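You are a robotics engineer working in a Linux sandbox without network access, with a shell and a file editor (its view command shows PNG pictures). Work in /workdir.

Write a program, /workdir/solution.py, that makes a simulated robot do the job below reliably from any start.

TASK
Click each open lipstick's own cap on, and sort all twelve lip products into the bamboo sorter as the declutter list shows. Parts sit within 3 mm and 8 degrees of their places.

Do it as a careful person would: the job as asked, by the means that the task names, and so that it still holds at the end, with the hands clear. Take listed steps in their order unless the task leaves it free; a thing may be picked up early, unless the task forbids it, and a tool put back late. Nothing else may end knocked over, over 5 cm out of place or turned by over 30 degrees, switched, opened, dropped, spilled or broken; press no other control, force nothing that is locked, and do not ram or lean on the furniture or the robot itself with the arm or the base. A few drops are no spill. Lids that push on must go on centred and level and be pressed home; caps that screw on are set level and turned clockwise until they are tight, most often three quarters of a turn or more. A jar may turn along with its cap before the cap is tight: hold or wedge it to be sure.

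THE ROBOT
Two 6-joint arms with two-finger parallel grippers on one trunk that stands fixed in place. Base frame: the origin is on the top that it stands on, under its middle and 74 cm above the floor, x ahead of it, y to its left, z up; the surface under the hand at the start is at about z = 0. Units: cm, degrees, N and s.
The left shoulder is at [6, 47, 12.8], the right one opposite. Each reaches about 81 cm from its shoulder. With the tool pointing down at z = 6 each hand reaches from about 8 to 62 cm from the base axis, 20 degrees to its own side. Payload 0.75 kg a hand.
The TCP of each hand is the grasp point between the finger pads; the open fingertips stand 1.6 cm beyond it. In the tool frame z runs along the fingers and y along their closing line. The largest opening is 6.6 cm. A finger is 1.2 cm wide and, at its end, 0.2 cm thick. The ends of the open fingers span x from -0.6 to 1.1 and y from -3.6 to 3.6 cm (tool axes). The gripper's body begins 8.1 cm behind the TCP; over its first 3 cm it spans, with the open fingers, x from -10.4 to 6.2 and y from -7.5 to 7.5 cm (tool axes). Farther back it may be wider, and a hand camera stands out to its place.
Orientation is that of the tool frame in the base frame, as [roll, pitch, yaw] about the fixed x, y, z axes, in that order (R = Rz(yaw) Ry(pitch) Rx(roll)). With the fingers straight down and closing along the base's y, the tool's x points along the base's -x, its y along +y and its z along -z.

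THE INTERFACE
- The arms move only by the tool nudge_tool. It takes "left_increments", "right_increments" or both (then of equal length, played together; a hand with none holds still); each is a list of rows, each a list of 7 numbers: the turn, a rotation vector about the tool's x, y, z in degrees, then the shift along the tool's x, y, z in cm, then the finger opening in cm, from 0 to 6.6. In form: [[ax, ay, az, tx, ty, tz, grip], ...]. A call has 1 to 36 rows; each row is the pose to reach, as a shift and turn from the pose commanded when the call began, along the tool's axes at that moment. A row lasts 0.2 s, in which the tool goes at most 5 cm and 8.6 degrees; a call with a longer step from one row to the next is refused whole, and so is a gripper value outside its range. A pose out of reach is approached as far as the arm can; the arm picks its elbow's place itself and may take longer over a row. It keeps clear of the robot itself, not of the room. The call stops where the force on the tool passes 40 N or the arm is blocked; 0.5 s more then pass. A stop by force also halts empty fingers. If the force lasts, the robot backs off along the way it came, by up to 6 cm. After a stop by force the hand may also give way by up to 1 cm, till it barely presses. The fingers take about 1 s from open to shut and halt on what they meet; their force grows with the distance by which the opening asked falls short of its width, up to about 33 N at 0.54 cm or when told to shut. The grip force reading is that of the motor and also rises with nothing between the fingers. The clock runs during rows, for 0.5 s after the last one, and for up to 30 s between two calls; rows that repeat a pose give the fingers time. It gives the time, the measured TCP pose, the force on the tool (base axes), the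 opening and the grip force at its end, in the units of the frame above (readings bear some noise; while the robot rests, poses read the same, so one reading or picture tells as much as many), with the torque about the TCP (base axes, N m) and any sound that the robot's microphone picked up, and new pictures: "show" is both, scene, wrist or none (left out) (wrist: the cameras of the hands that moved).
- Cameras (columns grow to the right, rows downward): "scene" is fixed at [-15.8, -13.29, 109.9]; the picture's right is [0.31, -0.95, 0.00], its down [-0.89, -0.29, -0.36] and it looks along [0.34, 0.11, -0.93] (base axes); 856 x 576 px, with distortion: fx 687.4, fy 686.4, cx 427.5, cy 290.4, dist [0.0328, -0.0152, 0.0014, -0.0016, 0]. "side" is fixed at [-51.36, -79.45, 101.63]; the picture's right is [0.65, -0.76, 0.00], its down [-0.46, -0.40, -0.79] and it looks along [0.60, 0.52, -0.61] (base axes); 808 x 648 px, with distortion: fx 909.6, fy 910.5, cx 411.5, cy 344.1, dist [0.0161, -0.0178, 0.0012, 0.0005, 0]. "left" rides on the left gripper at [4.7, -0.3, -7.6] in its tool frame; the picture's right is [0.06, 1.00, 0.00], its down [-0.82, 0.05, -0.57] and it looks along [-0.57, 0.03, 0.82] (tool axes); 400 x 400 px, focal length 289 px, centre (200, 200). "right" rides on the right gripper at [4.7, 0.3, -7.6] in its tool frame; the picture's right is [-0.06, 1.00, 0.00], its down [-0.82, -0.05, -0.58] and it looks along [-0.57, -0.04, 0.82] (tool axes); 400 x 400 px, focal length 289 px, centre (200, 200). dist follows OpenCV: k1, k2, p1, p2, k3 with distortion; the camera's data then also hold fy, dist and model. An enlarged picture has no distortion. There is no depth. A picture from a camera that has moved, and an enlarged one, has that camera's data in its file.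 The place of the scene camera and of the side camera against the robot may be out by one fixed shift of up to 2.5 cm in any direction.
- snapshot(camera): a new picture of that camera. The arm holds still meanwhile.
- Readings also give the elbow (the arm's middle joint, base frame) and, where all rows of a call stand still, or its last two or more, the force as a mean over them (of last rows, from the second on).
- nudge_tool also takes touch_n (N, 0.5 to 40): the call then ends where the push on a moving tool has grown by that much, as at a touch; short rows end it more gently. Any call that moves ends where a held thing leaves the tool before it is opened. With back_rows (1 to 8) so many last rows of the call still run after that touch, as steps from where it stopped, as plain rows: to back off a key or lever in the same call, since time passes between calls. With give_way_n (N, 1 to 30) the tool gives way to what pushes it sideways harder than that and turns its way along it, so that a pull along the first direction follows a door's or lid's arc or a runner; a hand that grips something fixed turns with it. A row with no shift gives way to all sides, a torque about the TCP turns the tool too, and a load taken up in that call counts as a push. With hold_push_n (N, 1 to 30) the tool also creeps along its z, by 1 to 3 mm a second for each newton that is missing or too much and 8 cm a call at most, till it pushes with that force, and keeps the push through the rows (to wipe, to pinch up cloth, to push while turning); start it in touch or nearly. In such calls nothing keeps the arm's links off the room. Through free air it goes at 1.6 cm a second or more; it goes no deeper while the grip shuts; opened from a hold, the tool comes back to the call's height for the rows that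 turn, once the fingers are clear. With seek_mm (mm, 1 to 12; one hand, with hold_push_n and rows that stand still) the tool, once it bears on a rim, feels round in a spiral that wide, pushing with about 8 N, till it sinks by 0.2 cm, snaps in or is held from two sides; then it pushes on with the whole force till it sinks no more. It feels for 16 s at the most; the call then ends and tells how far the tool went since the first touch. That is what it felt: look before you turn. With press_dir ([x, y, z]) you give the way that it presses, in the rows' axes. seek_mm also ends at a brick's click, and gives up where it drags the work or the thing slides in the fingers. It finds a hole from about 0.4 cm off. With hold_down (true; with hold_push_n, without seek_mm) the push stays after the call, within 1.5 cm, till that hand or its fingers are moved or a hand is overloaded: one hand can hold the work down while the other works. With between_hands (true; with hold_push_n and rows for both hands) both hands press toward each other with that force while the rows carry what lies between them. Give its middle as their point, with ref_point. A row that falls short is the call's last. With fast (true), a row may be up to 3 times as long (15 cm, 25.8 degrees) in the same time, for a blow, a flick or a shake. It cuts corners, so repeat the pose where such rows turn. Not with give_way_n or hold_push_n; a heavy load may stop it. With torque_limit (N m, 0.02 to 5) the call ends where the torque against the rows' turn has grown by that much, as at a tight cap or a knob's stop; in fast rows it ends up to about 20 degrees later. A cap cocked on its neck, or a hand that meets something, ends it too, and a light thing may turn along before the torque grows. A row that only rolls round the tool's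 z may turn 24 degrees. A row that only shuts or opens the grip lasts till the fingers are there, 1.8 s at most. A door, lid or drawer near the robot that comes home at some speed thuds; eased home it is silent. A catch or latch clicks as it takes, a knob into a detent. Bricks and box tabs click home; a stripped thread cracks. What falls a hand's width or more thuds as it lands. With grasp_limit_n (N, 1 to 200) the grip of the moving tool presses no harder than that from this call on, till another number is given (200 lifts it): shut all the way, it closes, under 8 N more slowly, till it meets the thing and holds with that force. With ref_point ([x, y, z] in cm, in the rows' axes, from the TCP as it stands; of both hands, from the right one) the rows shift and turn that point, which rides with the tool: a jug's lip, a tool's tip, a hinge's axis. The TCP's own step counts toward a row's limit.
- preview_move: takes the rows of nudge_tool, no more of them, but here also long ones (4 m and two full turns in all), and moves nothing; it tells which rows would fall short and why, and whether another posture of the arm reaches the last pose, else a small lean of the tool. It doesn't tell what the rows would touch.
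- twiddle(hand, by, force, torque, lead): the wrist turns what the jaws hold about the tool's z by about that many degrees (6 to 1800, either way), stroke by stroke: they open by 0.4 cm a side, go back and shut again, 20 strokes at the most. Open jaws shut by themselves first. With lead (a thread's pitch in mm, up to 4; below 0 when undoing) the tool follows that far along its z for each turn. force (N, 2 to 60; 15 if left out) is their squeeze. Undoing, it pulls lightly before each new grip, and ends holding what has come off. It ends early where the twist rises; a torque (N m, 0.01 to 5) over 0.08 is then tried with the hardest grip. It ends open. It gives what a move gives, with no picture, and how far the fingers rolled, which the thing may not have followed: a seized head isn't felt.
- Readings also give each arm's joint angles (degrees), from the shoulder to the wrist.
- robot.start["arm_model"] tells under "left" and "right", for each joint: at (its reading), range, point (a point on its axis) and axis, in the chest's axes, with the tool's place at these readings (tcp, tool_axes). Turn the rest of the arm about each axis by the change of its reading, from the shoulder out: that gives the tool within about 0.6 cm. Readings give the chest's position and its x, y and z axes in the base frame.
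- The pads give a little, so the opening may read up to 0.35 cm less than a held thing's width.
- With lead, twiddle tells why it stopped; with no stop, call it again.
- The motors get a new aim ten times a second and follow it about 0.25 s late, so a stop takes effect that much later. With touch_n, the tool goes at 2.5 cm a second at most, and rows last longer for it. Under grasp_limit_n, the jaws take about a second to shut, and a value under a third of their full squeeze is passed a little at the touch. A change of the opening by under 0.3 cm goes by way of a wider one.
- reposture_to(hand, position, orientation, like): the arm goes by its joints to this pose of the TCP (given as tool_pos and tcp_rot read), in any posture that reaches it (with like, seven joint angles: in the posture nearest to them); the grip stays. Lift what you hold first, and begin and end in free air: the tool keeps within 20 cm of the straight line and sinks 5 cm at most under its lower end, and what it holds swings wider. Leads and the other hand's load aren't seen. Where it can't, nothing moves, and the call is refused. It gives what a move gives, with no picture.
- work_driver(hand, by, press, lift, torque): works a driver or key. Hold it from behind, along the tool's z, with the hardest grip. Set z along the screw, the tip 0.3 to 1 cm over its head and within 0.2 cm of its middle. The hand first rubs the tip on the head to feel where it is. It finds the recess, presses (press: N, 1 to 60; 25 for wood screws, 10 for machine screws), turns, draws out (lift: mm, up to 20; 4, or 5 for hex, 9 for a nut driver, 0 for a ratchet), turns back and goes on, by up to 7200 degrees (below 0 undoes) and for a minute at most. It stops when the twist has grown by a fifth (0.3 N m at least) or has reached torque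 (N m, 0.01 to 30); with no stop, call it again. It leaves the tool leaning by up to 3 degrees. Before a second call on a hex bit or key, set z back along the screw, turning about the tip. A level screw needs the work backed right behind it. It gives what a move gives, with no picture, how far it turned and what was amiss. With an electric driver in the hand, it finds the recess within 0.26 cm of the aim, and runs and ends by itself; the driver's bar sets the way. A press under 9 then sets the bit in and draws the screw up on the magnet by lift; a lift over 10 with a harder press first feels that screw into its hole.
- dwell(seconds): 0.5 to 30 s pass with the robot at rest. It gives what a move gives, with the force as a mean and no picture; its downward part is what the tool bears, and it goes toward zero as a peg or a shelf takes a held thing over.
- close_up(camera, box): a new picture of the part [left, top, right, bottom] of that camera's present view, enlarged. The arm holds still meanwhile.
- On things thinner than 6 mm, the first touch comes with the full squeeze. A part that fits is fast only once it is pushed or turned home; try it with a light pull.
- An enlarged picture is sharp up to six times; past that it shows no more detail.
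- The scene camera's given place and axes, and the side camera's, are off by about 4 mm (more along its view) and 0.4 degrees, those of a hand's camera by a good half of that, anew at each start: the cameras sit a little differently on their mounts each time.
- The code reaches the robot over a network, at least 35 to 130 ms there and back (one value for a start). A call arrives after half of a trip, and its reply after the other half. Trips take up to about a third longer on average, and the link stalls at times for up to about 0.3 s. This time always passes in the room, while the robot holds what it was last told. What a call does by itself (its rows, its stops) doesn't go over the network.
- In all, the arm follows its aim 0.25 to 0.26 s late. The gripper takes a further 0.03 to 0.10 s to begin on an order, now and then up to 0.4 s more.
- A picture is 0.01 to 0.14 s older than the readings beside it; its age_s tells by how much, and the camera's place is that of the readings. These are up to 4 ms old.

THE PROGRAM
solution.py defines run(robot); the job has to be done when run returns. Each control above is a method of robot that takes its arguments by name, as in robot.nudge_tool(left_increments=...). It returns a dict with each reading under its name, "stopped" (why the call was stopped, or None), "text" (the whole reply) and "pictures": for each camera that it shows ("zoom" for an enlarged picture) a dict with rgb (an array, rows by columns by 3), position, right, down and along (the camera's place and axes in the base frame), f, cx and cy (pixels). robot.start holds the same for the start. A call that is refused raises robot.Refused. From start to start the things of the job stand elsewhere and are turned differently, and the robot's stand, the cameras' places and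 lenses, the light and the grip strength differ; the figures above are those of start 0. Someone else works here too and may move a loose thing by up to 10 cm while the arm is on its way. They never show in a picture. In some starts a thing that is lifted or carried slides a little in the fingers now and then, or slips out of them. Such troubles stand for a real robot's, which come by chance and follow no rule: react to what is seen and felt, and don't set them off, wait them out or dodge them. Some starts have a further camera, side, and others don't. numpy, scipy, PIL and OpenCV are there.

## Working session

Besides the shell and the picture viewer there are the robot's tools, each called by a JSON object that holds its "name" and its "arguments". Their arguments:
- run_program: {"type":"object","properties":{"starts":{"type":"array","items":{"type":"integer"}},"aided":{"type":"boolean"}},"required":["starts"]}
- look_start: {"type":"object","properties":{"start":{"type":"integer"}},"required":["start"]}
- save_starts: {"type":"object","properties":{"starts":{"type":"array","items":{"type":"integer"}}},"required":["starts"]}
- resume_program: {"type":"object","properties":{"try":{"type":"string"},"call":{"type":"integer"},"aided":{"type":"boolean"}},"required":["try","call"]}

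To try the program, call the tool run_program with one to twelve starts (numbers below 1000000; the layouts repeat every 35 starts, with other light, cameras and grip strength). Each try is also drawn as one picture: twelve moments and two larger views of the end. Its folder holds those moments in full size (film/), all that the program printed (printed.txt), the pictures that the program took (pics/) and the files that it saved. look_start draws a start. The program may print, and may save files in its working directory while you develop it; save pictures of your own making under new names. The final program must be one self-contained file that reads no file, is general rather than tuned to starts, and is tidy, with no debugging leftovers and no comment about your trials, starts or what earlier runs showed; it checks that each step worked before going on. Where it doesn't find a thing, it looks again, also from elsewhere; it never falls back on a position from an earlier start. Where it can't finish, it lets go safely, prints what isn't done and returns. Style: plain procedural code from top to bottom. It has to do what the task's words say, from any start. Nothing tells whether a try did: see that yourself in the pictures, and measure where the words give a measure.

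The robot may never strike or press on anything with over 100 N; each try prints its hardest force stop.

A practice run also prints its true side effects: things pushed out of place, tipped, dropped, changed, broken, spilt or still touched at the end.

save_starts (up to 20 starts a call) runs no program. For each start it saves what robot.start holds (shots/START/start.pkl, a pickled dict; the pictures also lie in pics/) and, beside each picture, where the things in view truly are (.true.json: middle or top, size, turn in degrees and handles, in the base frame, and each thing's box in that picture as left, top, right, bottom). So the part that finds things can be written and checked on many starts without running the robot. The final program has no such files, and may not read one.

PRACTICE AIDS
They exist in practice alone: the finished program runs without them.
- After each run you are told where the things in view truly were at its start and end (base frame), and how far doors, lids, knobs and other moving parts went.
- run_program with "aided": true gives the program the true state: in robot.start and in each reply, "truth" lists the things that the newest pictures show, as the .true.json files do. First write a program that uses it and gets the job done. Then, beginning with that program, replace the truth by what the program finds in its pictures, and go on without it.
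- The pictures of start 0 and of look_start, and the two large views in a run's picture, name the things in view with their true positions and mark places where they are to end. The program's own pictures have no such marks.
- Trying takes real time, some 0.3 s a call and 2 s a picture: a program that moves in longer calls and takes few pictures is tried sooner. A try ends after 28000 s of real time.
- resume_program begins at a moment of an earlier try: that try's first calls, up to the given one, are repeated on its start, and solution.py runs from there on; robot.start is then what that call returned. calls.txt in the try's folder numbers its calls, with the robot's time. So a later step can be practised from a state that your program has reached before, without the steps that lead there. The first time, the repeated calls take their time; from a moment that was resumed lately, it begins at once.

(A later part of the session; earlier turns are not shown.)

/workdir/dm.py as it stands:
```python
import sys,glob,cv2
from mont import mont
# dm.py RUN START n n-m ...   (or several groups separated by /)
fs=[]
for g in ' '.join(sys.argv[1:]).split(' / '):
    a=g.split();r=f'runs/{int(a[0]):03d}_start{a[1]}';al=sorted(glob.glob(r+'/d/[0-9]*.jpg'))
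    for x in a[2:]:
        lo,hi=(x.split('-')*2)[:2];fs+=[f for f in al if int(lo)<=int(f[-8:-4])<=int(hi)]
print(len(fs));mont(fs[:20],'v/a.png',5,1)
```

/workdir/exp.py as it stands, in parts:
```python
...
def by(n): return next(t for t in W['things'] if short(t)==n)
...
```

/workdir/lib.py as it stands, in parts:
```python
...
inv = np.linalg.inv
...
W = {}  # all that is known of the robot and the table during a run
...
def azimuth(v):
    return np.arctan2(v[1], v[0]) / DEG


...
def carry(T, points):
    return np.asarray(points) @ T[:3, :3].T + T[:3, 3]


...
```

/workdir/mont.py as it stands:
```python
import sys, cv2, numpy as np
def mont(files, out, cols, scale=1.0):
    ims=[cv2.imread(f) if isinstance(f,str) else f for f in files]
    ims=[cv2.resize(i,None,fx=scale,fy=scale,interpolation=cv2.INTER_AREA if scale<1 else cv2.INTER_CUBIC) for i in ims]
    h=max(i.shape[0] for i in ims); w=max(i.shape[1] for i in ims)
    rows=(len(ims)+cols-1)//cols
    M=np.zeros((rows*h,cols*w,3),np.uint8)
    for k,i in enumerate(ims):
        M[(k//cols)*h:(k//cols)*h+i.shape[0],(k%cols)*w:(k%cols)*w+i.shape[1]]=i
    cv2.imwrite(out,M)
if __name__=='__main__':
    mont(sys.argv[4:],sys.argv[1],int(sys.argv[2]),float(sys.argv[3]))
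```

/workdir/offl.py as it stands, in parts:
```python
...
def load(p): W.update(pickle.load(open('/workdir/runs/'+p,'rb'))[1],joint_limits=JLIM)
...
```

```bash
cd /workdir && cat src/70_handling.py
```

```text
# ---------------------------------------------------------------------------
# Taking, setting down and capping
# ---------------------------------------------------------------------------

GRIP_FORCE = 22
PEEK = ((-24, -12, 0, 12, 22, 37),  # the hand's tilt
        (3.8, 2.2, 0, 0, -0.5, -2.2))  # how far ahead a cap then leaves its lipstick in view
VARIATIONS = ((0, 0), (0, 0), (0.2, 0), (-0.2, 0), (0, 0.18), (0, -0.18), (0.35, 0), (-0.35, 0))


def trace(*words):
    pass


def look_at(camera, points=None):
    """A picture, round these points if there are any. A hand's load is masked, and so is the list if in the way."""
    view = hand_view(camera, points) if camera in SIDES else scene_view(points)
    held = W['held'].get(camera)
    if held:
        hide(view, casing(held['shape'], view['tool'] @ held['in_hand'], 0.08))
    if camera not in SIDES and behind_list(view['pose'][:3, 3], np.mean(points, 0)):
        hide(view, carry(W['list'] @ SHEET, SHEET_CORNERS))
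    return view


def casing(shape, T, margin):
    """Points round a thing whose hull just covers it."""
    if shape == 'gloss':
        return bounds(shape, T, margin)
    return carry(T, np.vstack([circle([0, 0, z], radius(shape) + margin, 16)[:, :3]
                               for z in (-margin, HEIGHT[shape] + margin)]))


def locate(side, thing, span):
    """Finds a thing anew with the hand's camera, within span of where it should be.

    Its colour or a clear outline must prove it. With a narrow span, just after it was seen or held,
    a fainter outline will do.
    """
    view = look_at(side, bounds(thing['shape'], thing['pose'], span + 0.8))
    score, share, T = refit(view, thing, thing['pose'], span)
    trace('locate', thing, view, T, score, share)
    mistaken = span > 1 and rather_lipstick(view, thing, T)
    if mistaken:
        lipstick_of(thing)['pose'] = T
    needed = 0.3 if score > CLEAR else 0.4 if score > FAINT else 0.52 if span < 1 else 0.58 if score > SLIGHT else 0.7
    if mistaken or share <= needed or span > 1 and off_colour(view, thing, T):
        forget(thing)
        raise Setback(f"{thing['name']} is not where it was")
    thing['pose'] = righted(view, thing['shape'], T)
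    if thing['pose'] is not T:
        raise Setback(f"{thing['name']} lies the other way round")


def forget(thing):
    thing['refuted'].append(thing['pose'])
    lose(thing)


def lose(thing):
    thing.update(last_place=thing['pose'][:3, 3], pose=None)


def edge_length(view, shape, T):
    """The length of a thing's outline in the picture, and that length weighted by the edges under it."""
    outline = outline_of(shape, T, view['pose'][:3, 3], 0.08)
    pixels, normals = drawn(view, outline)
    lengths = norm(project(view, outline[:, :3] + 0.08 * outline[:, 3:]) - pixels, axis=1) * in_sight(view, pixels)
    return lengths.sum(), lengths @ edge_support(view['field'], pixels, normals)


def slid_poses(view, thing, frame, before):
    """The likeliest poses to which a thing may have slid and swung between the fingers."""
    steps, found = np.arange(-1.8, 1.9, 0.15), []
    shifts = np.stack(np.meshgrid(steps, 0, steps), -1).reshape(-1, 3) @ frame[:3, :3].T
    for angle in (0, -7, 7, -14, 14, -22, 22, -32, 32, -45, 45):
        swung = frame @ twist([0, angle, 0, 0, 0, 0]) @ before
        scores = likeness(view, thing, swung, shifts)
        found.append((scores.max() + (angle == 0), shifted(swung, shifts[scores.argmax()])))
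    return [fit_shape(view, thing['shape'], start, frame, [0.3, 5, 0.3, 0.4, 0.03, 0.4], 0.3)[0]
            for _, start in sorted(found, key=lambda item: -item[0])[:7]]


def fit_held(view, thing, widely):
    """The held thing's pose, near where it was or anywhere between the fingers, and its outline's share on edges."""
    shape, frame = thing['shape'], view['tool'] @ pose(np.eye(3), GRIP)
    before = inv(frame) @ view['tool'] @ thing['in_hand']
    starts = [frame @ twist([0, angle, 0, shift, 0, 0]) @ before
              for angle, shift in ((0, 0), (-2.5, 0), (2.5, 0), (0, -0.15), (0, 0.15), (-2, -0.13), (2, 0.13))]
    if widely:
        starts[1:] = slid_poses(view, thing, frame, before)
    fits = [fit_shape(view, shape, start, frame, [0.7, 3, 0.7, 0.2, 0.06, 0.2], 0.15)[:2] for start in starts]
    length = np.mean([edge_length(view, shape, T)[0] for T, _ in fits]) + 1

    def merit(fit):
        T, share = fit
        change = untwist(inv(frame) @ T @ inv(before))
        beyond_tips = max(0, distance(shape, carry(inv(T) @ frame, 0.4 * UP)))
        return (likeness(view, thing, T)[0] + 0.75 * snugness(view, thing, T)
                + 2 * share + 0.75 * edge_length(view, shape, T)[1] / length
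                - 0.015 * norm(change[:3]) - 0.025 * min(norm(change[:3]), 3) - 0.3 * (norm(change[3:]) + beyond_tips))

    return max(fits, key=merit)


def sight_held(side):
    """Finds how the thing sits in the fingers, and returns the picture. It may have slid or swung in them."""
    thing = W['held'][side]
    if not gripping(side):
        raise Setback(f"{thing['name']} is not in the fingers")
    for margin, enough in ((0.7, 0.64), (2.5, 1.1), (0.7, 0.4)):
        view = hand_view(side, bounds(thing['shape'], tool(side) @ thing['in_hand'], margin))
        prepare_search(view)
        T, share = fit_held(view, thing, margin > 1)
        trace('held', thing, view, T, likeness(view, thing, T)[0], share)
        if share > enough or margin > 1:
            thing['in_hand'] = inv(view['tool']) @ T
        if share > enough:
            return view
    raise Setback(f"{thing['name']} cannot be made out in the fingers")


def nearest_pose(side, poses):
    return max(poses, key=lambda T: np.trace(T[:3, :3].T @ tool(side)[:3, :3]))


def take(side, thing, hold, start):
    """Picks a thing up with the planned hold, and lifts it clear."""
    shape, opening = thing['shape'], approach_opening(thing['shape'])
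    W['opening'][side] = opening
    travel(side, within_reach(side, drawn_back(start, TRAVEL_HEIGHT + 1 - start[2, 3])))
    above = GRIP_DEPTH[shape] + 1.5 if upright(thing['pose']) else 2.6
    locate(side, thing, 1.4)
    goal = nearest_pose(side, grasps(shape, thing['pose'], hold))
    if crowding(side, goal, opening, (thing,), 0.0) == np.inf:
        raise Setback(f"the hand does not fit round {thing['name']} as planned")
    swing(side, [within_reach(side, T) for T in straight(tool(side), shifted(goal, (above + 0.5) * UP))])
    locate(side, thing, 0.5)
    target = carry(nearest_pose(side, grasps(shape, thing['pose'], hold)), GRIP)
    if not close_in(side, GRIP, target + above * UP, 0.12):
        raise Setback(f"the {side} hand does not get to {thing['name']}")
    for _ in range(2):
        if offset_from(side, GRIP, target)[2] < -0.15:
            sink(side, GRIP, target, -offset_from(side, GRIP, target)[2])
    trace('grip', offset_from(side, GRIP, target), untwist(inv(goal) @ tool(side))[:3])
    if norm(offset_from(side, GRIP, target)) > 0.45:
        raise Setback(f"the {side} hand does not get down to {thing['name']}")
    set_opening(side, 0, grasp_limit_n=GRIP_FORCE)
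    trace('width', W['width'][side])
    in_hand = inv(tool(side)) @ thing['pose']
    if not -0.45 < W['width'][side] - gripped_width(shape, in_hand) < 0.3:
        set_opening(side, opening)
        raise Setback(f"the fingers did not close on {thing['name']}")
    if shape == 'gloss':  # the fingers square it
        in_hand = (in_hand @ pose(np.eye(3), GLOSS * UP) @ pose(rx(np.arctan(in_hand[1, 2] / in_hand[1, 1])), 0)
                   @ pose(np.eye(3), -GLOSS * UP))
    in_hand[1, 3] -= carry(in_hand, carry(inv(in_hand), GRIP) * [shape == 'gloss', 0, 1])[1]  # the fingers centre it
    thing.update(in_hand=in_hand, pose=None, refuted=[], fumbles=0, misses=0)
    W['held'][side] = thing
    lift(side, 3.0)
    view = sight_held(side)
    T = view['tool'] @ thing['in_hand']
    turned = righted(view, shape, T)
    if turned is not T:
        thing['in_hand'] = inv(view['tool']) @ turned
        raise Setback(f"{thing['name']} is held by its other end")


def gripped_width(shape, in_hand):
    if shape == 'gloss':
        return 2 * radius(shape)
    heights, radii, _ = zip(*PROFILES[shape])
    return 2 * np.interp(carry(inv(in_hand), GRIP)[2] - 0.6, heights, radii)


def gripping(side):
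    return W['width'][side] > 0.6


def carry_over(side, goal, height, spared=(), ahead=0.0):
    """Brings the held thing, turned as it is to be, to that height over its goal, or so far ahead of there."""
    thing = W['held'][side]
    for attempt in range(5):
        turn = correction(thing['shape'], tool(side) @ thing['in_hand'], goal)
        if attempt == 0 or norm(turn) > 5:
            cost, T = best_release(side, thing, inv(thing['in_hand']), goal, spared)
            if cost == np.inf:
                raise Setback(f"{thing['name']} cannot be brought to its place as it is held")
            offset = height * UP - ahead * unit(T[:3, 0] * [1, 1, 0])
            travel(side, within_reach(side, shifted(T, offset)))
        elif norm(turn * ([0.6, 0.6, 2.2] if thing['shape'] == 'gloss' else 1)) < 1.5 or attempt > 2:
            return
        else:
            T = pose(twist([*turn, 0, 0, 0])[:3, :3] @ (tool(side) @ thing['in_hand'])[:3, :3], goal[:3, 3] + offset)
            T = within_reach(side, T @ inv(thing['in_hand']))
            top = within_reach(side, shifted(T, 1.5 * UP))
            swing(side, [*straight(tool(side), top), top, *straight(top, T, 0.7)])
        sight_held(side)
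        trace('askew', correction(thing['shape'], tool(side) @ thing['in_hand'], goal))
    raise Setback(f"{thing['name']} keeps swinging in the fingers")


def correction(shape, now, goal):
    """The turn, as a rotation vector in degrees, that a thing lacks to sit as at its goal."""
    if shape == 'gloss':
        return min((untwist(goal @ flat(0, 0, spin) @ inv(now))[:3] for spin in (0, 180)), key=norm)
    return np.cross(now[:3, 2], goal[:3, 2]) / DEG


def sight_hollow(side, goal, rise):
    """The goal in the sorter or rack as this arm sees it from here, given how much higher the arm has felt its rim."""
    name = 'sorter' if ground(goal[:3, 3]) == SORTER_TOP else 'rack'
    mouth = goal[:3, 3] * [1, 1, 0] + ground(goal[:3, 3]) * UP
    view = look_at(side, mouth + CORNERS * [6, 6, 0])
    for thing in W['things']:
        if thing['pose'] is not None and norm(thing['pose'][:3, 3] - mouth) < 20:
            hide(view, casing(thing['shape'], thing['pose'], 0.15))
    outline = placed(pose(np.eye(3), -mouth) @ W[name], FIXTURES[name][0](0.15))
    outline = outline[norm(outline[:, :3], axis=1) < 11]
    start = pose(np.eye(3), mouth + rise * UP)
    x, share, count, _ = fit_edges(view, lambda x: drawn(view, placed(start @ twist(x), outline)),
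                                   [0.1, 0.1, 0.5, 0.3, 0.3, 0.05], np.geomspace(0.4 * view['scale'], 2.5, 6))
    trace('hollow', view, placed(start @ twist(x), outline), x, share, count)
    if share < 0.4 or share * count < 20:
        raise Setback(f'the {name} is not where it was')
    return varied(side, start @ twist(x) @ shifted(goal, -mouth))


def varied(side, goal):
    """The goal, moved a little another way after each miss with the held thing; first along the line of sight."""
    along, across = VARIATIONS[W['held'][side]['misses'] % len(VARIATIONS)]
    return shifted(goal, rz(azimuth(tool(side)[:3, 0]) * DEG) @ [along, across, 0])


def askew(side, goal):
    """By how many degrees the held thing is turned against its goal."""
    thing = W['held'][side]
    return norm(correction(thing['shape'], tool(side) @ thing['in_hand'], goal))


def line_up(side, goal, height, tolerance):
    """Brings the held thing's foot to that height over the goal. Tells whether it got there without sliding."""
    thing, point = W['held'][side], goal[:3, 3] + height * UP
    for _ in range(4):
        foot = thing['in_hand'][:3, 3]
        arrived = close_in(side, foot, point, tolerance)
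        sight_held(side)
        trace('lined up', offset_from(side, thing['in_hand'][:3, 3], point), askew(side, goal))
        if askew(side, goal) > 4.5:
            break
        if arrived and norm((tool(side)[:3, :3] @ (thing['in_hand'][:3, 3] - foot)) * [1, 1, 0.25]) < tolerance:
            return True
    return False


def foot_offset(side, goal):
    return offset_from(side, W['held'][side]['in_hand'][:3, 3], goal[:3, 3])


def push_down(side, goal, beyond, firmness):
    """Sinks the held thing to a little beyond the goal, and gives the height that is left.

    It ends early when the thing clicks or strays, or when the command leads it by firmness; then it eases off.
    """
    lead, clicks, height = 0.0, W['clicks'], -foot_offset(side, goal)[2]
    while height + beyond > 0.07 and lead < firmness and W['clicks'] == clicks:
        depth = min(0.5, max(height + 0.03, 0.25))
        sink(side, W['held'][side]['in_hand'][:3, 3], goal[:3, 3], depth)
        before, height = height, -foot_offset(side, goal)[2]
        lead = max(0.0, lead + 0.85 * depth - (before - height))
        trace('push', foot_offset(side, goal), lead)
        if lead > 0.15 and norm(foot_offset(side, goal)[:2]) > 0.5:
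            break
    if lead > 0.35 and W['clicks'] == clicks:
        play(side, [shifted(W['aim'][side], (lead - 0.15) * UP)], hold=0)
    return height


def let_go(side, T):
    """Opens the fingers, notes the thing at T, and draws the hand up off it."""
    thing, W['held'][side] = W['held'][side], None
    thing['pose'] = T
    set_opening(side, approach_opening(thing['shape']) - 0.3)
    clear = drawn_back(tool(side), min(GRIP_DEPTH[thing['shape']], 2.5) + 2.2)
    swing(side, [within_reach(side, T) for T in straight(tool(side), clear, 0.8)])


def drop_allowed(side, depth):
    """How far above its floor the held thing may be let go; a corner or the fingertips may touch before its foot."""
    if depth < 0.1:
        return 0.6
    thing = W['held'][side]
    T = tool(side) @ thing['in_hand']
    lowest = min(casing(thing['shape'], T, 0)[:, 2].min(),
                 carry(tool(side), hand_points(round(W['width'][side], 1)))[:, 2].min() - depth)
    return min(depth - 0.15, max(0.45 * depth, T[2, 3] - lowest + 0.25))


def set_down(side, goal):
    """Puts the held thing on the table or into a hollow, and checks that it stays there."""
    thing, top, rise = W['held'][side], ground(goal[:3, 3]), 0.0
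    depth = max(0, top - goal[2, 3])
    for _ in range(5):
        carry_over(side, goal, depth + 2.0)
        aim = sight_hollow(side, goal, rise) if sunk(goal) else goal
        if not line_up(side, aim, depth + 0.6, 0.08 if sunk(goal) else 0.3):
            continue
        if sunk(goal):
            aim = sight_hollow(side, goal, rise)
            if norm(foot_offset(side, aim)[:2]) > 0.13 and not line_up(side, aim, depth + 0.6, 0.08):
                continue
        height = push_down(side, aim, -0.1, 0.45) if sunk(goal) else push_down(side, aim, 0.15, 0.3)
        sight_held(side)
        trace('down', foot_offset(side, aim), askew(side, aim))
        height = (height - foot_offset(side, aim)[2]) / 2
        overhanging = thing['shape'] == 'gloss' and abs(foot_offset(side, aim) @ aim[:3, 0]) > 0.27
        if height < drop_allowed(side, depth) and askew(side, aim) < (7 if sunk(goal) else 4) and not overhanging:
            let_go(side, aim if sunk(goal) else shifted(aim, -foot_offset(side, aim) * [1, 1, 0]))
            return locate(side, thing, 0.5 if sunk(goal) else 0.9)
        thing['misses'] += 1
        if 0.75 * depth < height < depth + 0.5:  # it stands on the rim
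            rise = aim[2, 3] + height - top
        lift(side, max(1.0, depth + 1.5 - height))
        sight_held(side)
    raise Setback(f"{thing['name']} does not go into its place")


def click_on(side, lipstick):
    """Puts the held cap over its lipstick and presses it home."""
    cap, length = lipstick['cap'], HEIGHT[lipstick['shape']] - CAP_SEAT[lipstick['shape']]
    for _ in range(4):
        ahead = np.interp(-np.arcsin(cap['in_hand'][0, 2]) / DEG, *PEEK)
        carry_over(side, cap_seat(lipstick), length + 2.2, (lipstick,), ahead)
        locate(side, lipstick, 1.2)
        if not line_up(side, varied(side, cap_seat(lipstick)), length + 0.6, 0.07):
            continue
        if ahead < 1:
            locate(side, lipstick, 0.3)
        seat, clicks = varied(side, cap_seat(lipstick)), W['clicks']
        if norm(foot_offset(side, seat)[:2]) > 0.12 and not line_up(side, seat, length + 0.6, 0.07):
            continue
        height = push_down(side, seat, 0.5, 0.7)
        if W['clicks'] > clicks and height < 0.8:
            push_down(side, seat, 0.1, 0.1)
            lipstick.update(pose=shifted(lipstick['pose'], -foot_offset(side, seat) * [0.5, 0.5, 0]),
                            shape=lipstick['kind'])
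            W['things'] = [thing for thing in W['things'] if thing is not cap]
            let_go(side, None)
            return locate(side, lipstick, 0.5)
        cap['misses'] += 1
        lift(side, length + 2.0 - height)
        sight_held(side)
    raise Setback(f"{cap['name']} does not click on")


def lower_at(side, T):
    """Lowers the hand to T and by the slack beyond, or till its load touches, and lets go."""
    place = shifted(T @ W['held'][side]['in_hand'], -SLACK * UP)
    travel(side, within_reach(side, shifted(T, 3 * UP)))
    push_down(side, place, 0.1, 0.3)
    let_go(side, place)


def lay_down(side, goal):
    """Lays the held gloss on the table, which levels it, and checks that it is there."""
    thing = W['held'][side]
    cost, T = best_release(side, thing, inv(thing['in_hand']), goal, ())
    if cost == np.inf:
        raise Setback(f"{thing['name']} cannot be laid down as it is held")
    lower_at(side, T)
    locate(side, thing, 1.4)


def put_away(side):
    """Puts whatever the hand holds, however it sits in the fingers, on a free part of the table."""
    thing = W['held'][side]
    places = [place for place in standing_places(thing) + lying_places(thing) if not sunk(place)]
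    releases = (best_release(side, thing, inv(thing['in_hand']), place, ()) for place in places)
    T = next((T for cost, T in releases if cost < np.inf), None)
    if T is None:
        spot = free_spots(thing, tucked(side, 0, 25)[:2, 3], 4.0)[0]
        T = tool_pose(spot, azimuth(spot - SHOULDER[side]), 0)
        T = shifted(T, UP * (SLACK - carry(T, loaded_hand(side))[:, 2].min()))
    lower_at(side, T)
    lose(thing)


def do_step(place, lipstick, thing):
    """Takes a thing, unless it is in hand already, and brings it to its place or onto its lipstick."""
    if place is None:
        put_away(holder(thing))
        raise Setback(f"{thing['name']} had to be put down")
    _, side, hold, start = plan_move(thing, place, (lipstick,) if lipstick else ())
    trace('plan', thing, _, side, hold, start, place)
    try:
        park(other_side(side))
        if hold is not None:
            take(side, thing, hold, start)
        if lipstick:
            click_on(side, lipstick)
        elif thing['shape'] == 'gloss' and not sunk(place):
            lay_down(side, place)
        else:
            set_down(side, place)
    except Setback:
        thing['setbacks'] += 1
        thing['fumbles'] += 1
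        thing['tried'] += [] if hold is None else [(side, hold)]
        raise
```

```bash
cd /workdir && cat src/20_motion.py
```

```text
# ---------------------------------------------------------------------------
# Moving
# ---------------------------------------------------------------------------

class Setback(Exception):
    """A step did not work out."""


def call(name, **arguments):
    """Calls the robot and keeps the readings of its reply."""
    reply = remember(getattr(W['robot'], name)(**arguments))
    W['clicks'] += any(sound in str(reply.get('heard')) for sound in ('snap', 'click'))
    return reply


def remember(reply):
    for side in SIDES:
        if side + '_tool_pos' in reply:
            turn = Rotation.from_euler('xyz', reply[side + '_tcp_rot'], degrees=True).as_matrix()
            W['read'][side] = pose(turn, reply[side + '_tool_pos'])
            W['width'][side] = reply[side + '_gripper_width']
    return reply


def tool(side):
    return true_pose(side, W['read'][side])


def joints(side):
    return inverse(side, W['read'][side])


def sag(q):
    """How far the joints hang below their command."""
    return (gravity_load(q) * [0, 0.72, 0, 0.5, 0.5, 0] + [0, 0, 0.05, 0, 0, 0]) * DEG


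def friction(q):
    """How far the joints trail behind their command."""
    return np.array([0.17, 0.1 + 0.6 * abs(gravity_load(q)[1]), 0.45, 0.2, 0.3, 0.3]) * DEG


def downward(side, q):
    """The way that each joint turns as the tool goes down; the waist, which does not turn, counts as going left."""
    return np.r_[1, np.where(inverse(side, shifted(forward(side, q), -UP)) >= q, 1, -1)[1:]]


def play(side, aims, step=4.5, hold=1, **options):
    """Commands the tool through these poses, as the arm reads them, and returns the last reply."""
    path, last = [], W['aim'][side]
    for aim in aims:
        change = untwist(inv(last) @ aim)
        count = int(np.ceil(max(norm(change[:3]) / 7.5, norm(change[3:]) / step, 1e-6)))
        path += [last @ twist(change * (i + 1) / count) for i in range(count)]
        last = aim
    path += [last] * hold
    for first in range(0, len(path), 36):
        part = path[first:first + 36]
        rows = [[*untwist(inv(W['aim'][side]) @ T).tolist(), W['opening'][side]] for T in part]
        reply = call('nudge_tool', **{side + '_increments': rows}, **options)
        W['aim'][side] = part[-1]
        behind = untwist(inv(W['read'][side]) @ part[-1])
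        if reply['stopped']:
            W['aim'].update(W['read'])
            raise Setback(reply['stopped'])
        astray = norm(behind[:3]) > 7 or norm(behind[3:]) > 4.5
        if astray or any('out of reach' in key for key in reply):  # the call has ended at the row that fell short
            anchor(side)
        if astray:
            raise Setback(f'the {side} arm did not follow')
    return reply


def anchor(side):
    """Makes the commanded pose known, by ordering the arm to stay where it is."""
    q = joints(side)
    reposture(side, forward(side, q - sag(q)))


def reposture(side, aim):
    angles = Rotation.from_matrix(aim[:3, :3]).as_euler('xyz', degrees=True)
    try:
        call('reposture_to', hand=side, position=aim[:3, 3].tolist(), orientation=angles.tolist())
    except W['robot'].Refused:
        aim = W['read'][side]
    W['aim'][side] = aim


def set_opening(side, opening, **options):
    W['opening'][side] = float(np.clip(opening, 0, OPEN))
    return play(side, [W['aim'][side]], **options)


def straight(start, end, step=1.5):
    """Poses along a straight line, without the first."""
    change = untwist(inv(start) @ end)
    count = int(np.ceil(max(norm(change[:3]) / 5, norm(change[3:]) / step, 1e-6)))
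    return [start @ twist(change * (i + 1) / count) for i in range(count)]


def joint_path(side, stations):
    """Joint readings, one to a row, that lead the tool from where it is through these true poses."""
    path = [joints(side)]
    for T in stations:
        start, change = path[-1], np.clip(joints_for(side, T), *W['joint_limits'][side]) - path[-1]
        count = int(np.ceil(max((np.abs(change) / DEG / [3, 3, 4, 6, 6, 6.5]).max(), 1e-6)))
        path += [start + change * (i + 1) / count for i in range(count)]


def swing(side, stations):
    """Goes through true tool poses, with the command leading by the joints' sag and friction."""
    path = joint_path(side, stations)
    lead = inverse(side, W['aim'][side]) - path[0]
    direction, aims = np.clip((lead + sag(path[0])) / friction(path[0]), -1, 1), []
    for last, q in zip(path, path[1:]):
        direction = np.clip(direction + (q - last) / (0.08 * DEG), -1, 1)
        aims.append(forward(side, q - sag(q) + friction(q) * direction))
    return play(side, aims)


def lift(side, height):
    swing(side, [within_reach(side, T) for T in straight(tool(side), shifted(tool(side), height * UP), 0.8)])


def offset_from(side, point, goal):
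    """From a point that rides on the tool to its goal."""
    return goal - carry(tool(side), point)


def sink(side, point, goal, depth):
    """One step down, which also leans back toward the goal if the point has drifted."""
    aside = offset_from(side, point, goal) * [1, 1, 0]
    shift = unit(aside) * np.clip(0.7 * (norm(aside) - 0.08), 0, 0.15) - depth * UP
    return play(side, [shifted(W['aim'][side], shift)], step=0.6, hold=0)


def close_in(side, point, goal, tolerance):
    """Brings a point that rides on the tool to the goal. Tells whether it got within about the tolerance.

    The joints stick when they reverse. So every try backs off and comes in from above along the same
    line, without turning the tool, which leaves them all ready to go on straight down.
    """
    q = joints(side)
    run_up = arm_points(side, q - downward(side, q) * (2 * friction(q) + 0.35 * DEG))[1] - arm_points(side, q)[1]
    for attempt in range(7):
        offset = offset_from(side, point, goal)
        if attempt and norm(offset[:2]) < tolerance * (1 + 0.15 * (attempt - 1)) and abs(offset[2]) < 0.25:
            return True
        aim = shifted(W['aim'][side], offset * (1 if norm(offset) > 0.2 else 0.7))
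        play(side, [shifted(aim, share * run_up) for share in (1, 0.9, 0.45, 0.17, 0.05, 0)], hold=0)
    return norm(offset_from(side, point, goal)[:2]) < 0.25
```

```bash
cd /workdir && grep -E "^(31[6-9]|32[0-9]|34[0-9]) " runs/057_start2145/joints.txt | cut -c1-200; sed -n 318,350p runs/057_start2145/calls.txt | cut -c1-300; grep -n "46 N" runs/057_start2145/log.txt | head -2; python3 dm.py 57 2145 318 320 343; ls runs/057_start2145/d | tr '\n' ' ' | cut -c1-2500
```

```text
316 left swing 364.7 0.41 -15.25 86.0 -0.74 107.49 -0.75 0.41 -14.15 85.87 -0.73 107.68 -0.62 4.1 0.6 4.8 2.91
317 right swing 368.7 -1.24 -21.91 133.71 -1.94 68.98 -9.71 -1.27 -22.06 133.92 -2.04 69.12 -9.75 1.4 -0.3 3.7 2.77
319 right swing 370.8 -1.25 -13.35 142.44 -2.34 51.69 -9.38 -1.1 -13.42 142.41 -2.4 51.9 -9.12 0.5 -0.8 4.0 2.77
321 right close_in 372.8 -1.17 -12.28 142.31 -2.37 50.77 -9.26 -1.27 -12.06 142.11 -2.47 50.93 -9.32 0.6 -0.9 3.3 2.77
322 right close_in 374.6 -0.96 -12.45 142.39 -2.36 50.86 -9.06 -1.1 -12.35 142.3 -2.46 51.04 -9.15 0.9 0.4 2.6 2.77
323 right sink 375.8 -0.96 -9.6 143.88 -2.52 46.52 -8.81 -0.88 -10.19 143.56 -2.57 47.52 -8.95 -4.5 -0.6 20.5 2.77
324 right sink 376.6 -0.96 -8.96 144.16 -2.56 45.6 -8.76 -0.89 -10.19 143.61 -2.55 47.36 -9.27 -11.5 -0.6 37.6 2.77
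325 right set_opening 377.4 -0.72 -10.29 143.64 -2.67 47.32 -9.31 -0.72 -10.29 143.64 -2.67 47.32 -9.31 -1.8 -1.7 7.5 2.73
327 left set_opening 379.8 0.42 -14.7 86.06 -0.84 107.62 -0.63 0.42 -14.4 86.19 -0.84 107.61 -0.63 0.9 0.9 1.8 3.51
329 right set_opening 381.8 -0.78 -10.61 143.54 -2.54 47.39 -9.57 -0.97 -10.31 143.58 -3.07 47.34 -9.09 1.4 -1.7 5.3 3.29
340 right swing 403.0 -4.13 -35.18 143.55 0.71 60.55 -14.19 -3.95 -35.21 143.63 0.5 60.57 -13.85 1.3 -0.6 3.4 2.84
342 right swing 405.3 -2.79 -22.01 150.47 0.99 40.41 -12.72 -3.1 -21.87 150.09 1.16 40.99 -13.25 0.2 -0.2 3.5 2.84
344 right close_in 407.2 -2.9 -21.0 150.68 1.05 39.19 -12.89 -3.46 -20.79 150.49 1.21 39.5 -13.86 1.7 -0.4 2.3 2.84
345 right close_in 409.0 -2.64 -21.08 150.57 0.97 39.37 -12.57 -2.91 -21.12 150.48 1.11 39.65 -12.74 -0.1 -0.1 3.5 2.84
346 right sink 410.2 -2.65 -17.71 152.28 1.09 34.29 -12.74 -2.81 -18.63 152.12 1.23 35.31 -13.18 -10.8 0.1 31.8 2.82
347 right sink 411.2 -2.64 -18.49 151.96 1.13 34.72 -12.61 -2.64 -18.49 151.96 1.13 34.72 -12.61 1.0 -0.5 2.8 2.8
349 left set_opening 413.6 0.32 -14.81 86.18 -0.73 107.5 -0.7 0.38 -14.44 86.25 -0.83 107.59 -0.68 1.5 0.3 0.9 4.08
318 368.8 s close_up
319 370.8 s nudge_tool
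320 370.9 s close_up
321 372.8 s nudge_tool
322 374.6 s nudge_tool
323 375.8 s nudge_tool
324 376.6 s nudge_tool
325 377.4 s nudge_tool
326 378.2 s reposture_to
327 379.8 s nudge_tool
328 380.6 s reposture_to
329 381.8 s nudge_tool
330 387.4 s nudge_tool
331 387.5 s close_up
332 387.6 s close_up
333 387.8 s close_up
334 388.0 s close_up
335 388.2 s close_up
336 388.4 s close_up
337 388.6 s close_up
338 388.7 s close_up
339 388.9 s close_up
340 403.0 s nudge_tool
341 403.1 s close_up
342 405.3 s nudge_tool
343 405.3 s close_up
344 407.2 s nudge_tool
345 409.0 s nudge_tool
346 410.2 s nudge_tool
347 411.2 s nudge_tool
348 412.0 s reposture_to
349 413.6 s nudge_tool
350 414.4 s reposture_to
178:[325|601] !! nudge_tool stopped in row 1 (right hand): the force on the tool passed its limit at 46 N (the readings are from after the stop); the commanded pose is now the measured one None
179:[325|601] setback stopped in row 1 (right hand): the force on the tool passed its limit at 46 N (the readings are from after the stop); the commanded pose is now the measured one
3
0061.jpg 0061.pkl 0062.jpg 0062.pkl 0063.jpg 0063.pkl 0064.jpg 0064.pkl 0065.jpg 0065.pkl 0066.jpg 0066.pkl 0067.jpg 0067.pkl 0069.jpg 0069.pkl 0071.jpg 0071.pkl 0077.jpg 0077.pkl 0079.jpg 0079.pkl 0080.jpg 0080.pkl 0083.jpg 0083.pkl 0084.jpg 0084.pkl 0097.jpg 0097.pkl 0099.jpg 0099.pkl 0101.jpg 0101.pkl 0107.jpg 0107.pkl 0109.jpg 0109.pkl 0110.jpg 0110.pkl 0112.jpg 0112.pkl 0113.jpg 0113.pkl 0125.jpg 0125.pkl 0127.jpg 0127.pkl 0129.jpg 0129.pkl 0135.jpg 0135.pkl 0137.jpg 0137.pkl 0138.jpg 0138.pkl 0141.jpg 0141.pkl 0142.jpg 0142.pkl 0155.jpg 0155.pkl 0157.jpg 0157.pkl 0159.jpg 0159.pkl 0165.jpg 0165.pkl 0167.jpg 0167.pkl 0168.jpg 0168.pkl 0170.jpg 0170.pkl 0171.jpg 0171.pkl 0183.jpg 0183.pkl 0186.jpg 0186.pkl 0188.jpg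 0188.pkl 0193.jpg 0193.pkl 0195.jpg 0195.pkl 0196.jpg 0196.pkl 0199.jpg 0199.pkl 0201.jpg 0201.pkl 0203.jpg 0203.pkl 0205.jpg 0205.pkl 0207.jpg 0207.pkl 0208.jpg 0208.pkl 0213.jpg 0213.pkl 0214.jpg 0214.pkl 0227.jpg 0227.pkl 0229.jpg 0229.pkl 0231.jpg 0231.pkl 0237.jpg 0237.pkl 0239.jpg 0239.pkl 0240.jpg 0240.pkl 0243.jpg 0243.pkl 0244.jpg 0244.pkl 0256.jpg 0256.pkl 0318.jpg 0318.pkl 0320.jpg 0320.pkl 0341.jpg 0341.pkl 0343.jpg 0343.pkl 0365.jpg 0365.pkl 0367.jpg 0367.pkl 0373.jpg 0373.pkl 0375.jpg 0375.pkl 0376.jpg 0376.pkl 0379.jpg 0379.pkl 0383.jpg 0383.pkl 0385.jpg 0385.pkl 0386.jpg 0386.pkl 0392.jpg 0392.pkl 0395.jpg 0395.pkl 0397.jpg 0397.pkl 0399.jpg 0399.pkl 0405.jpg 0405.pkl 0407.jpg 0407.pkl 0408.jpg 0408.pkl 0411.jpg 0411.pkl 0412.jpg 0412.pkl 0416.jpg 0416.pkl 0419.jpg 0419.pkl 0421.jpg 0421.pkl 0423.jpg 0423.pkl 0429.jpg 0429.pkl 0431.jpg 0431.pkl 0432.jpg 0432.pkl 0438.jpg 0438.pkl 0439.jpg 0439.pkl 0443.jpg 0443.pkl 0446.jpg 0446.pkl 0448.jpg 0448.pkl 0450.jpg 0450.pkl 0455.jpg 0455.pkl 0457.jpg 0457.pkl 0459.jpg 0459.pkl 0460.jpg 0460.pkl 0463.jpg 0463.pkl 0464.jpg 0464.pkl 0468.jpg 0468.pkl 0471.jpg 0471.pkl 0474.jpg 0474.pkl 0476.jpg 0476.pkl 0481.jpg 0481.pkl 0483.jpg 0483.pkl 0484.jpg 0484.pkl 0487.jpg 0487.pkl 0488.jpg 0488.pkl 0495.jpg 0495.pkl 0498.jpg 0498.pkl 0500.jpg 0500.pkl 0502.jpg 0502.pkl 0507.jpg 0507.pkl 0509.jpg 0509.pkl 0510.jpg 0510.pkl 0513.jpg 0513.pkl 0514.jpg 0514.pkl 0521.jpg 0521.pkl 0522.jpg 0522.pkl 0523.jpg 0523.pkl 0526.jpg 0526.pkl 0528.jpg 0528.pkl 0530.jpg 0530.pkl 0536.jpg 0536.pkl 0538.jpg 0538.pkl 0540.jpg 0540.pkl 0544.jpg 0544.pkl 0547.jpg 0547.pkl 0569.jpg 0569.pkl 0571.jpg 0571.pkl 0577.jpg 0577.pkl 0579.jpg 0579.pkl 0580.jpg 0580.pkl 0584.jpg 0584.pkl 0587.jpg 0587.pkl 0589.jpg 0589.pk
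```

View /workdir/v/a.png

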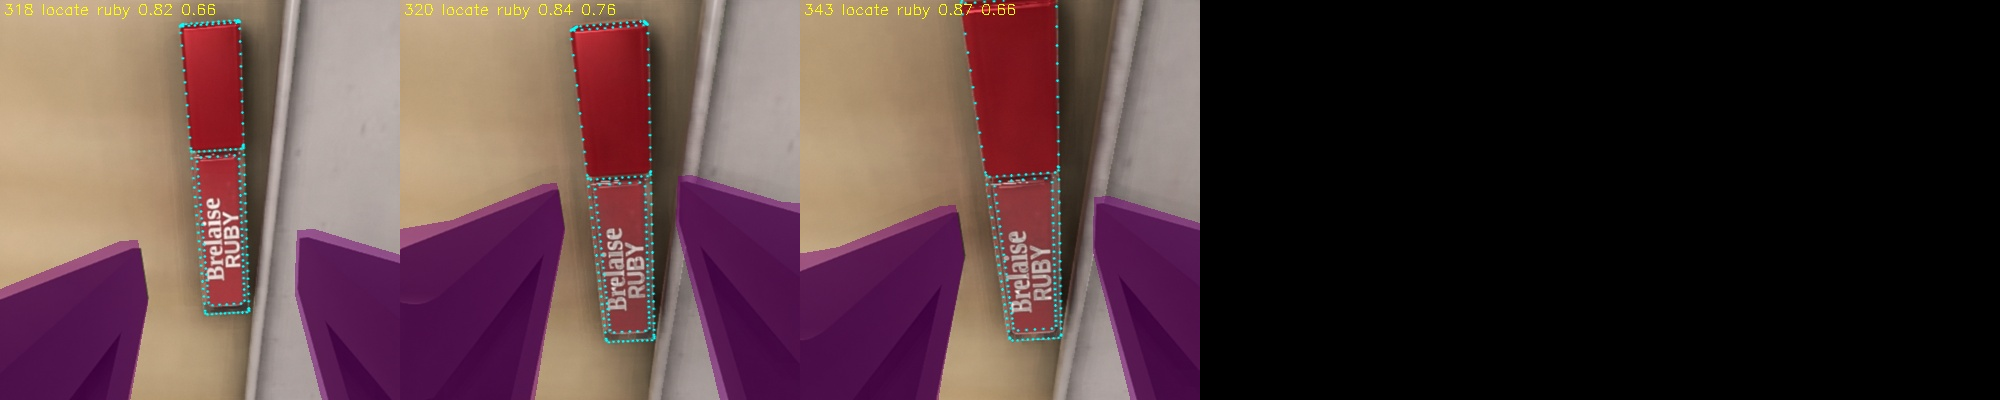

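```bash
cd /workdir && export OMP_NUM_THREADS=1 OPENBLAS_NUM_THREADS=1 && cat offl.py && grep -n "TRAY\|FOOTPRINT" src/*.py | head -30 && ls runs/057_start2145/pics | head -5; ls runs/057_start2145/film; cat > /tmp/t1.py <<'E'
import sys; sys.path.insert(0,'/workdir')
from offl import *
load('057_start2145/s339.pkl')
import lib
print(W['tray'].round(2), lib.azimuth(W['tray'][:3,0]))
t=by('ruby'); print(t['pose'].round(2))
print(lib.carry(lib.inv(W['tray'])@t['pose'], np.array([[0,0,0],[-4,0,0],[4,0,0]])))
E
python3 /tmp/t1.py
```

```text
import os,sys
os.makedirs('/tmp/o',exist_ok=True);os.chdir('/tmp/o');sys.path.insert(0,'/workdir')
from exp import *
import exp
exp.LOG=sys.stdout
def load(p): W.update(pickle.load(open('/workdir/runs/'+p,'rb'))[1],joint_limits=JLIM)
def desc(p):
    cost,side,hold,start=p
    return 'none' if hold is None else f'{cost:.1f} {side} tilt {np.arcsin(hold[0,2])/DEG:.0f} hd {azimuth(-start[:,0]):.0f}'
src/40_fixtures.py:7:SORTER_TOP, RACK_TOP, RACK_FLOOR, TRAY_RIM, TRAY_FLOOR = 3.0, 2.2, 0.7, 1.4, 0.4
src/40_fixtures.py:8:FOOTPRINT = {'sorter': (8.2, 19.5), 'rack': (7.5, 9.0), 'tray': (8.9, 9.9)}  # half sizes
src/40_fixtures.py:45:    return rectangle([0, 0, TRAY_RIM], 8.9, 9.9, step / 2)
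src/45_shapes.py:114:    for name, top in (('tray', TRAY_FLOOR), ('rack', RACK_TOP), ('sorter', SORTER_TOP)):
src/45_shapes.py:115:        over = (np.abs(carry(inv(W[name]), points)[..., :2]) < FOOTPRINT[name]).all(-1)
src/55_finding.py:235:    return doubt * (1.0 if upright(T) else 0.9) * (0.6 if ground(T[:3, 3]) > TRAY_FLOOR else 1.0)
src/60_planning.py:106:        gaps.append(box_distance(carry(inv(W[name]), points), [*FOOTPRINT[name], top]).min())
src/60_planning.py:108:    rim = np.maximum(x - FOOTPRINT['tray'][0], y - FOOTPRINT['tray'][1])
src/60_planning.py:109:    gaps += [overshoot(np.abs(rim + 0.3) - 0.45, z - TRAY_RIM).min(), overshoot(rim, z - TRAY_FLOOR).min()]
src/60_planning.py:216:        options.append((tilts[tilt] + shifts[across, up] + end_on * (7 if goal[2, 3] > TRAY_RIM else 1),
src/60_planning.py:305:    gaps += [box_distance(carry(inv(W[name]), spots), [*half, 9]) for name, half in FOOTPRINT.items()]
000_left.json
000_left.png
000_right.json
000_right.png
000_scene.json
00_0s.png
01_47s.png
02_81s.png
03_129s.png
04_183s.png
05_265s.png
06_333s.png
07_487s.png
08_709s.png
09_931s.png
10_1032s.png
11_1155s.png
[[  1.    -0.     0.    30.58]
 [  0.     1.     0.   -35.17]
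 [  0.     0.     1.     0.  ]
 [  0.     0.     0.     1.  ]] 0.014616182547679473
[[ -0.99   0.11  -0.    28.54]
 [ -0.11  -0.99   0.   -47.85]
 [ -0.     0.     1.    -0.  ]
 [  0.     0.     0.     1.  ]]
[[ -2.04 -12.67  -0.  ]
 [  1.94 -12.23   0.  ]
 [ -6.01 -13.12  -0.  ]]
```

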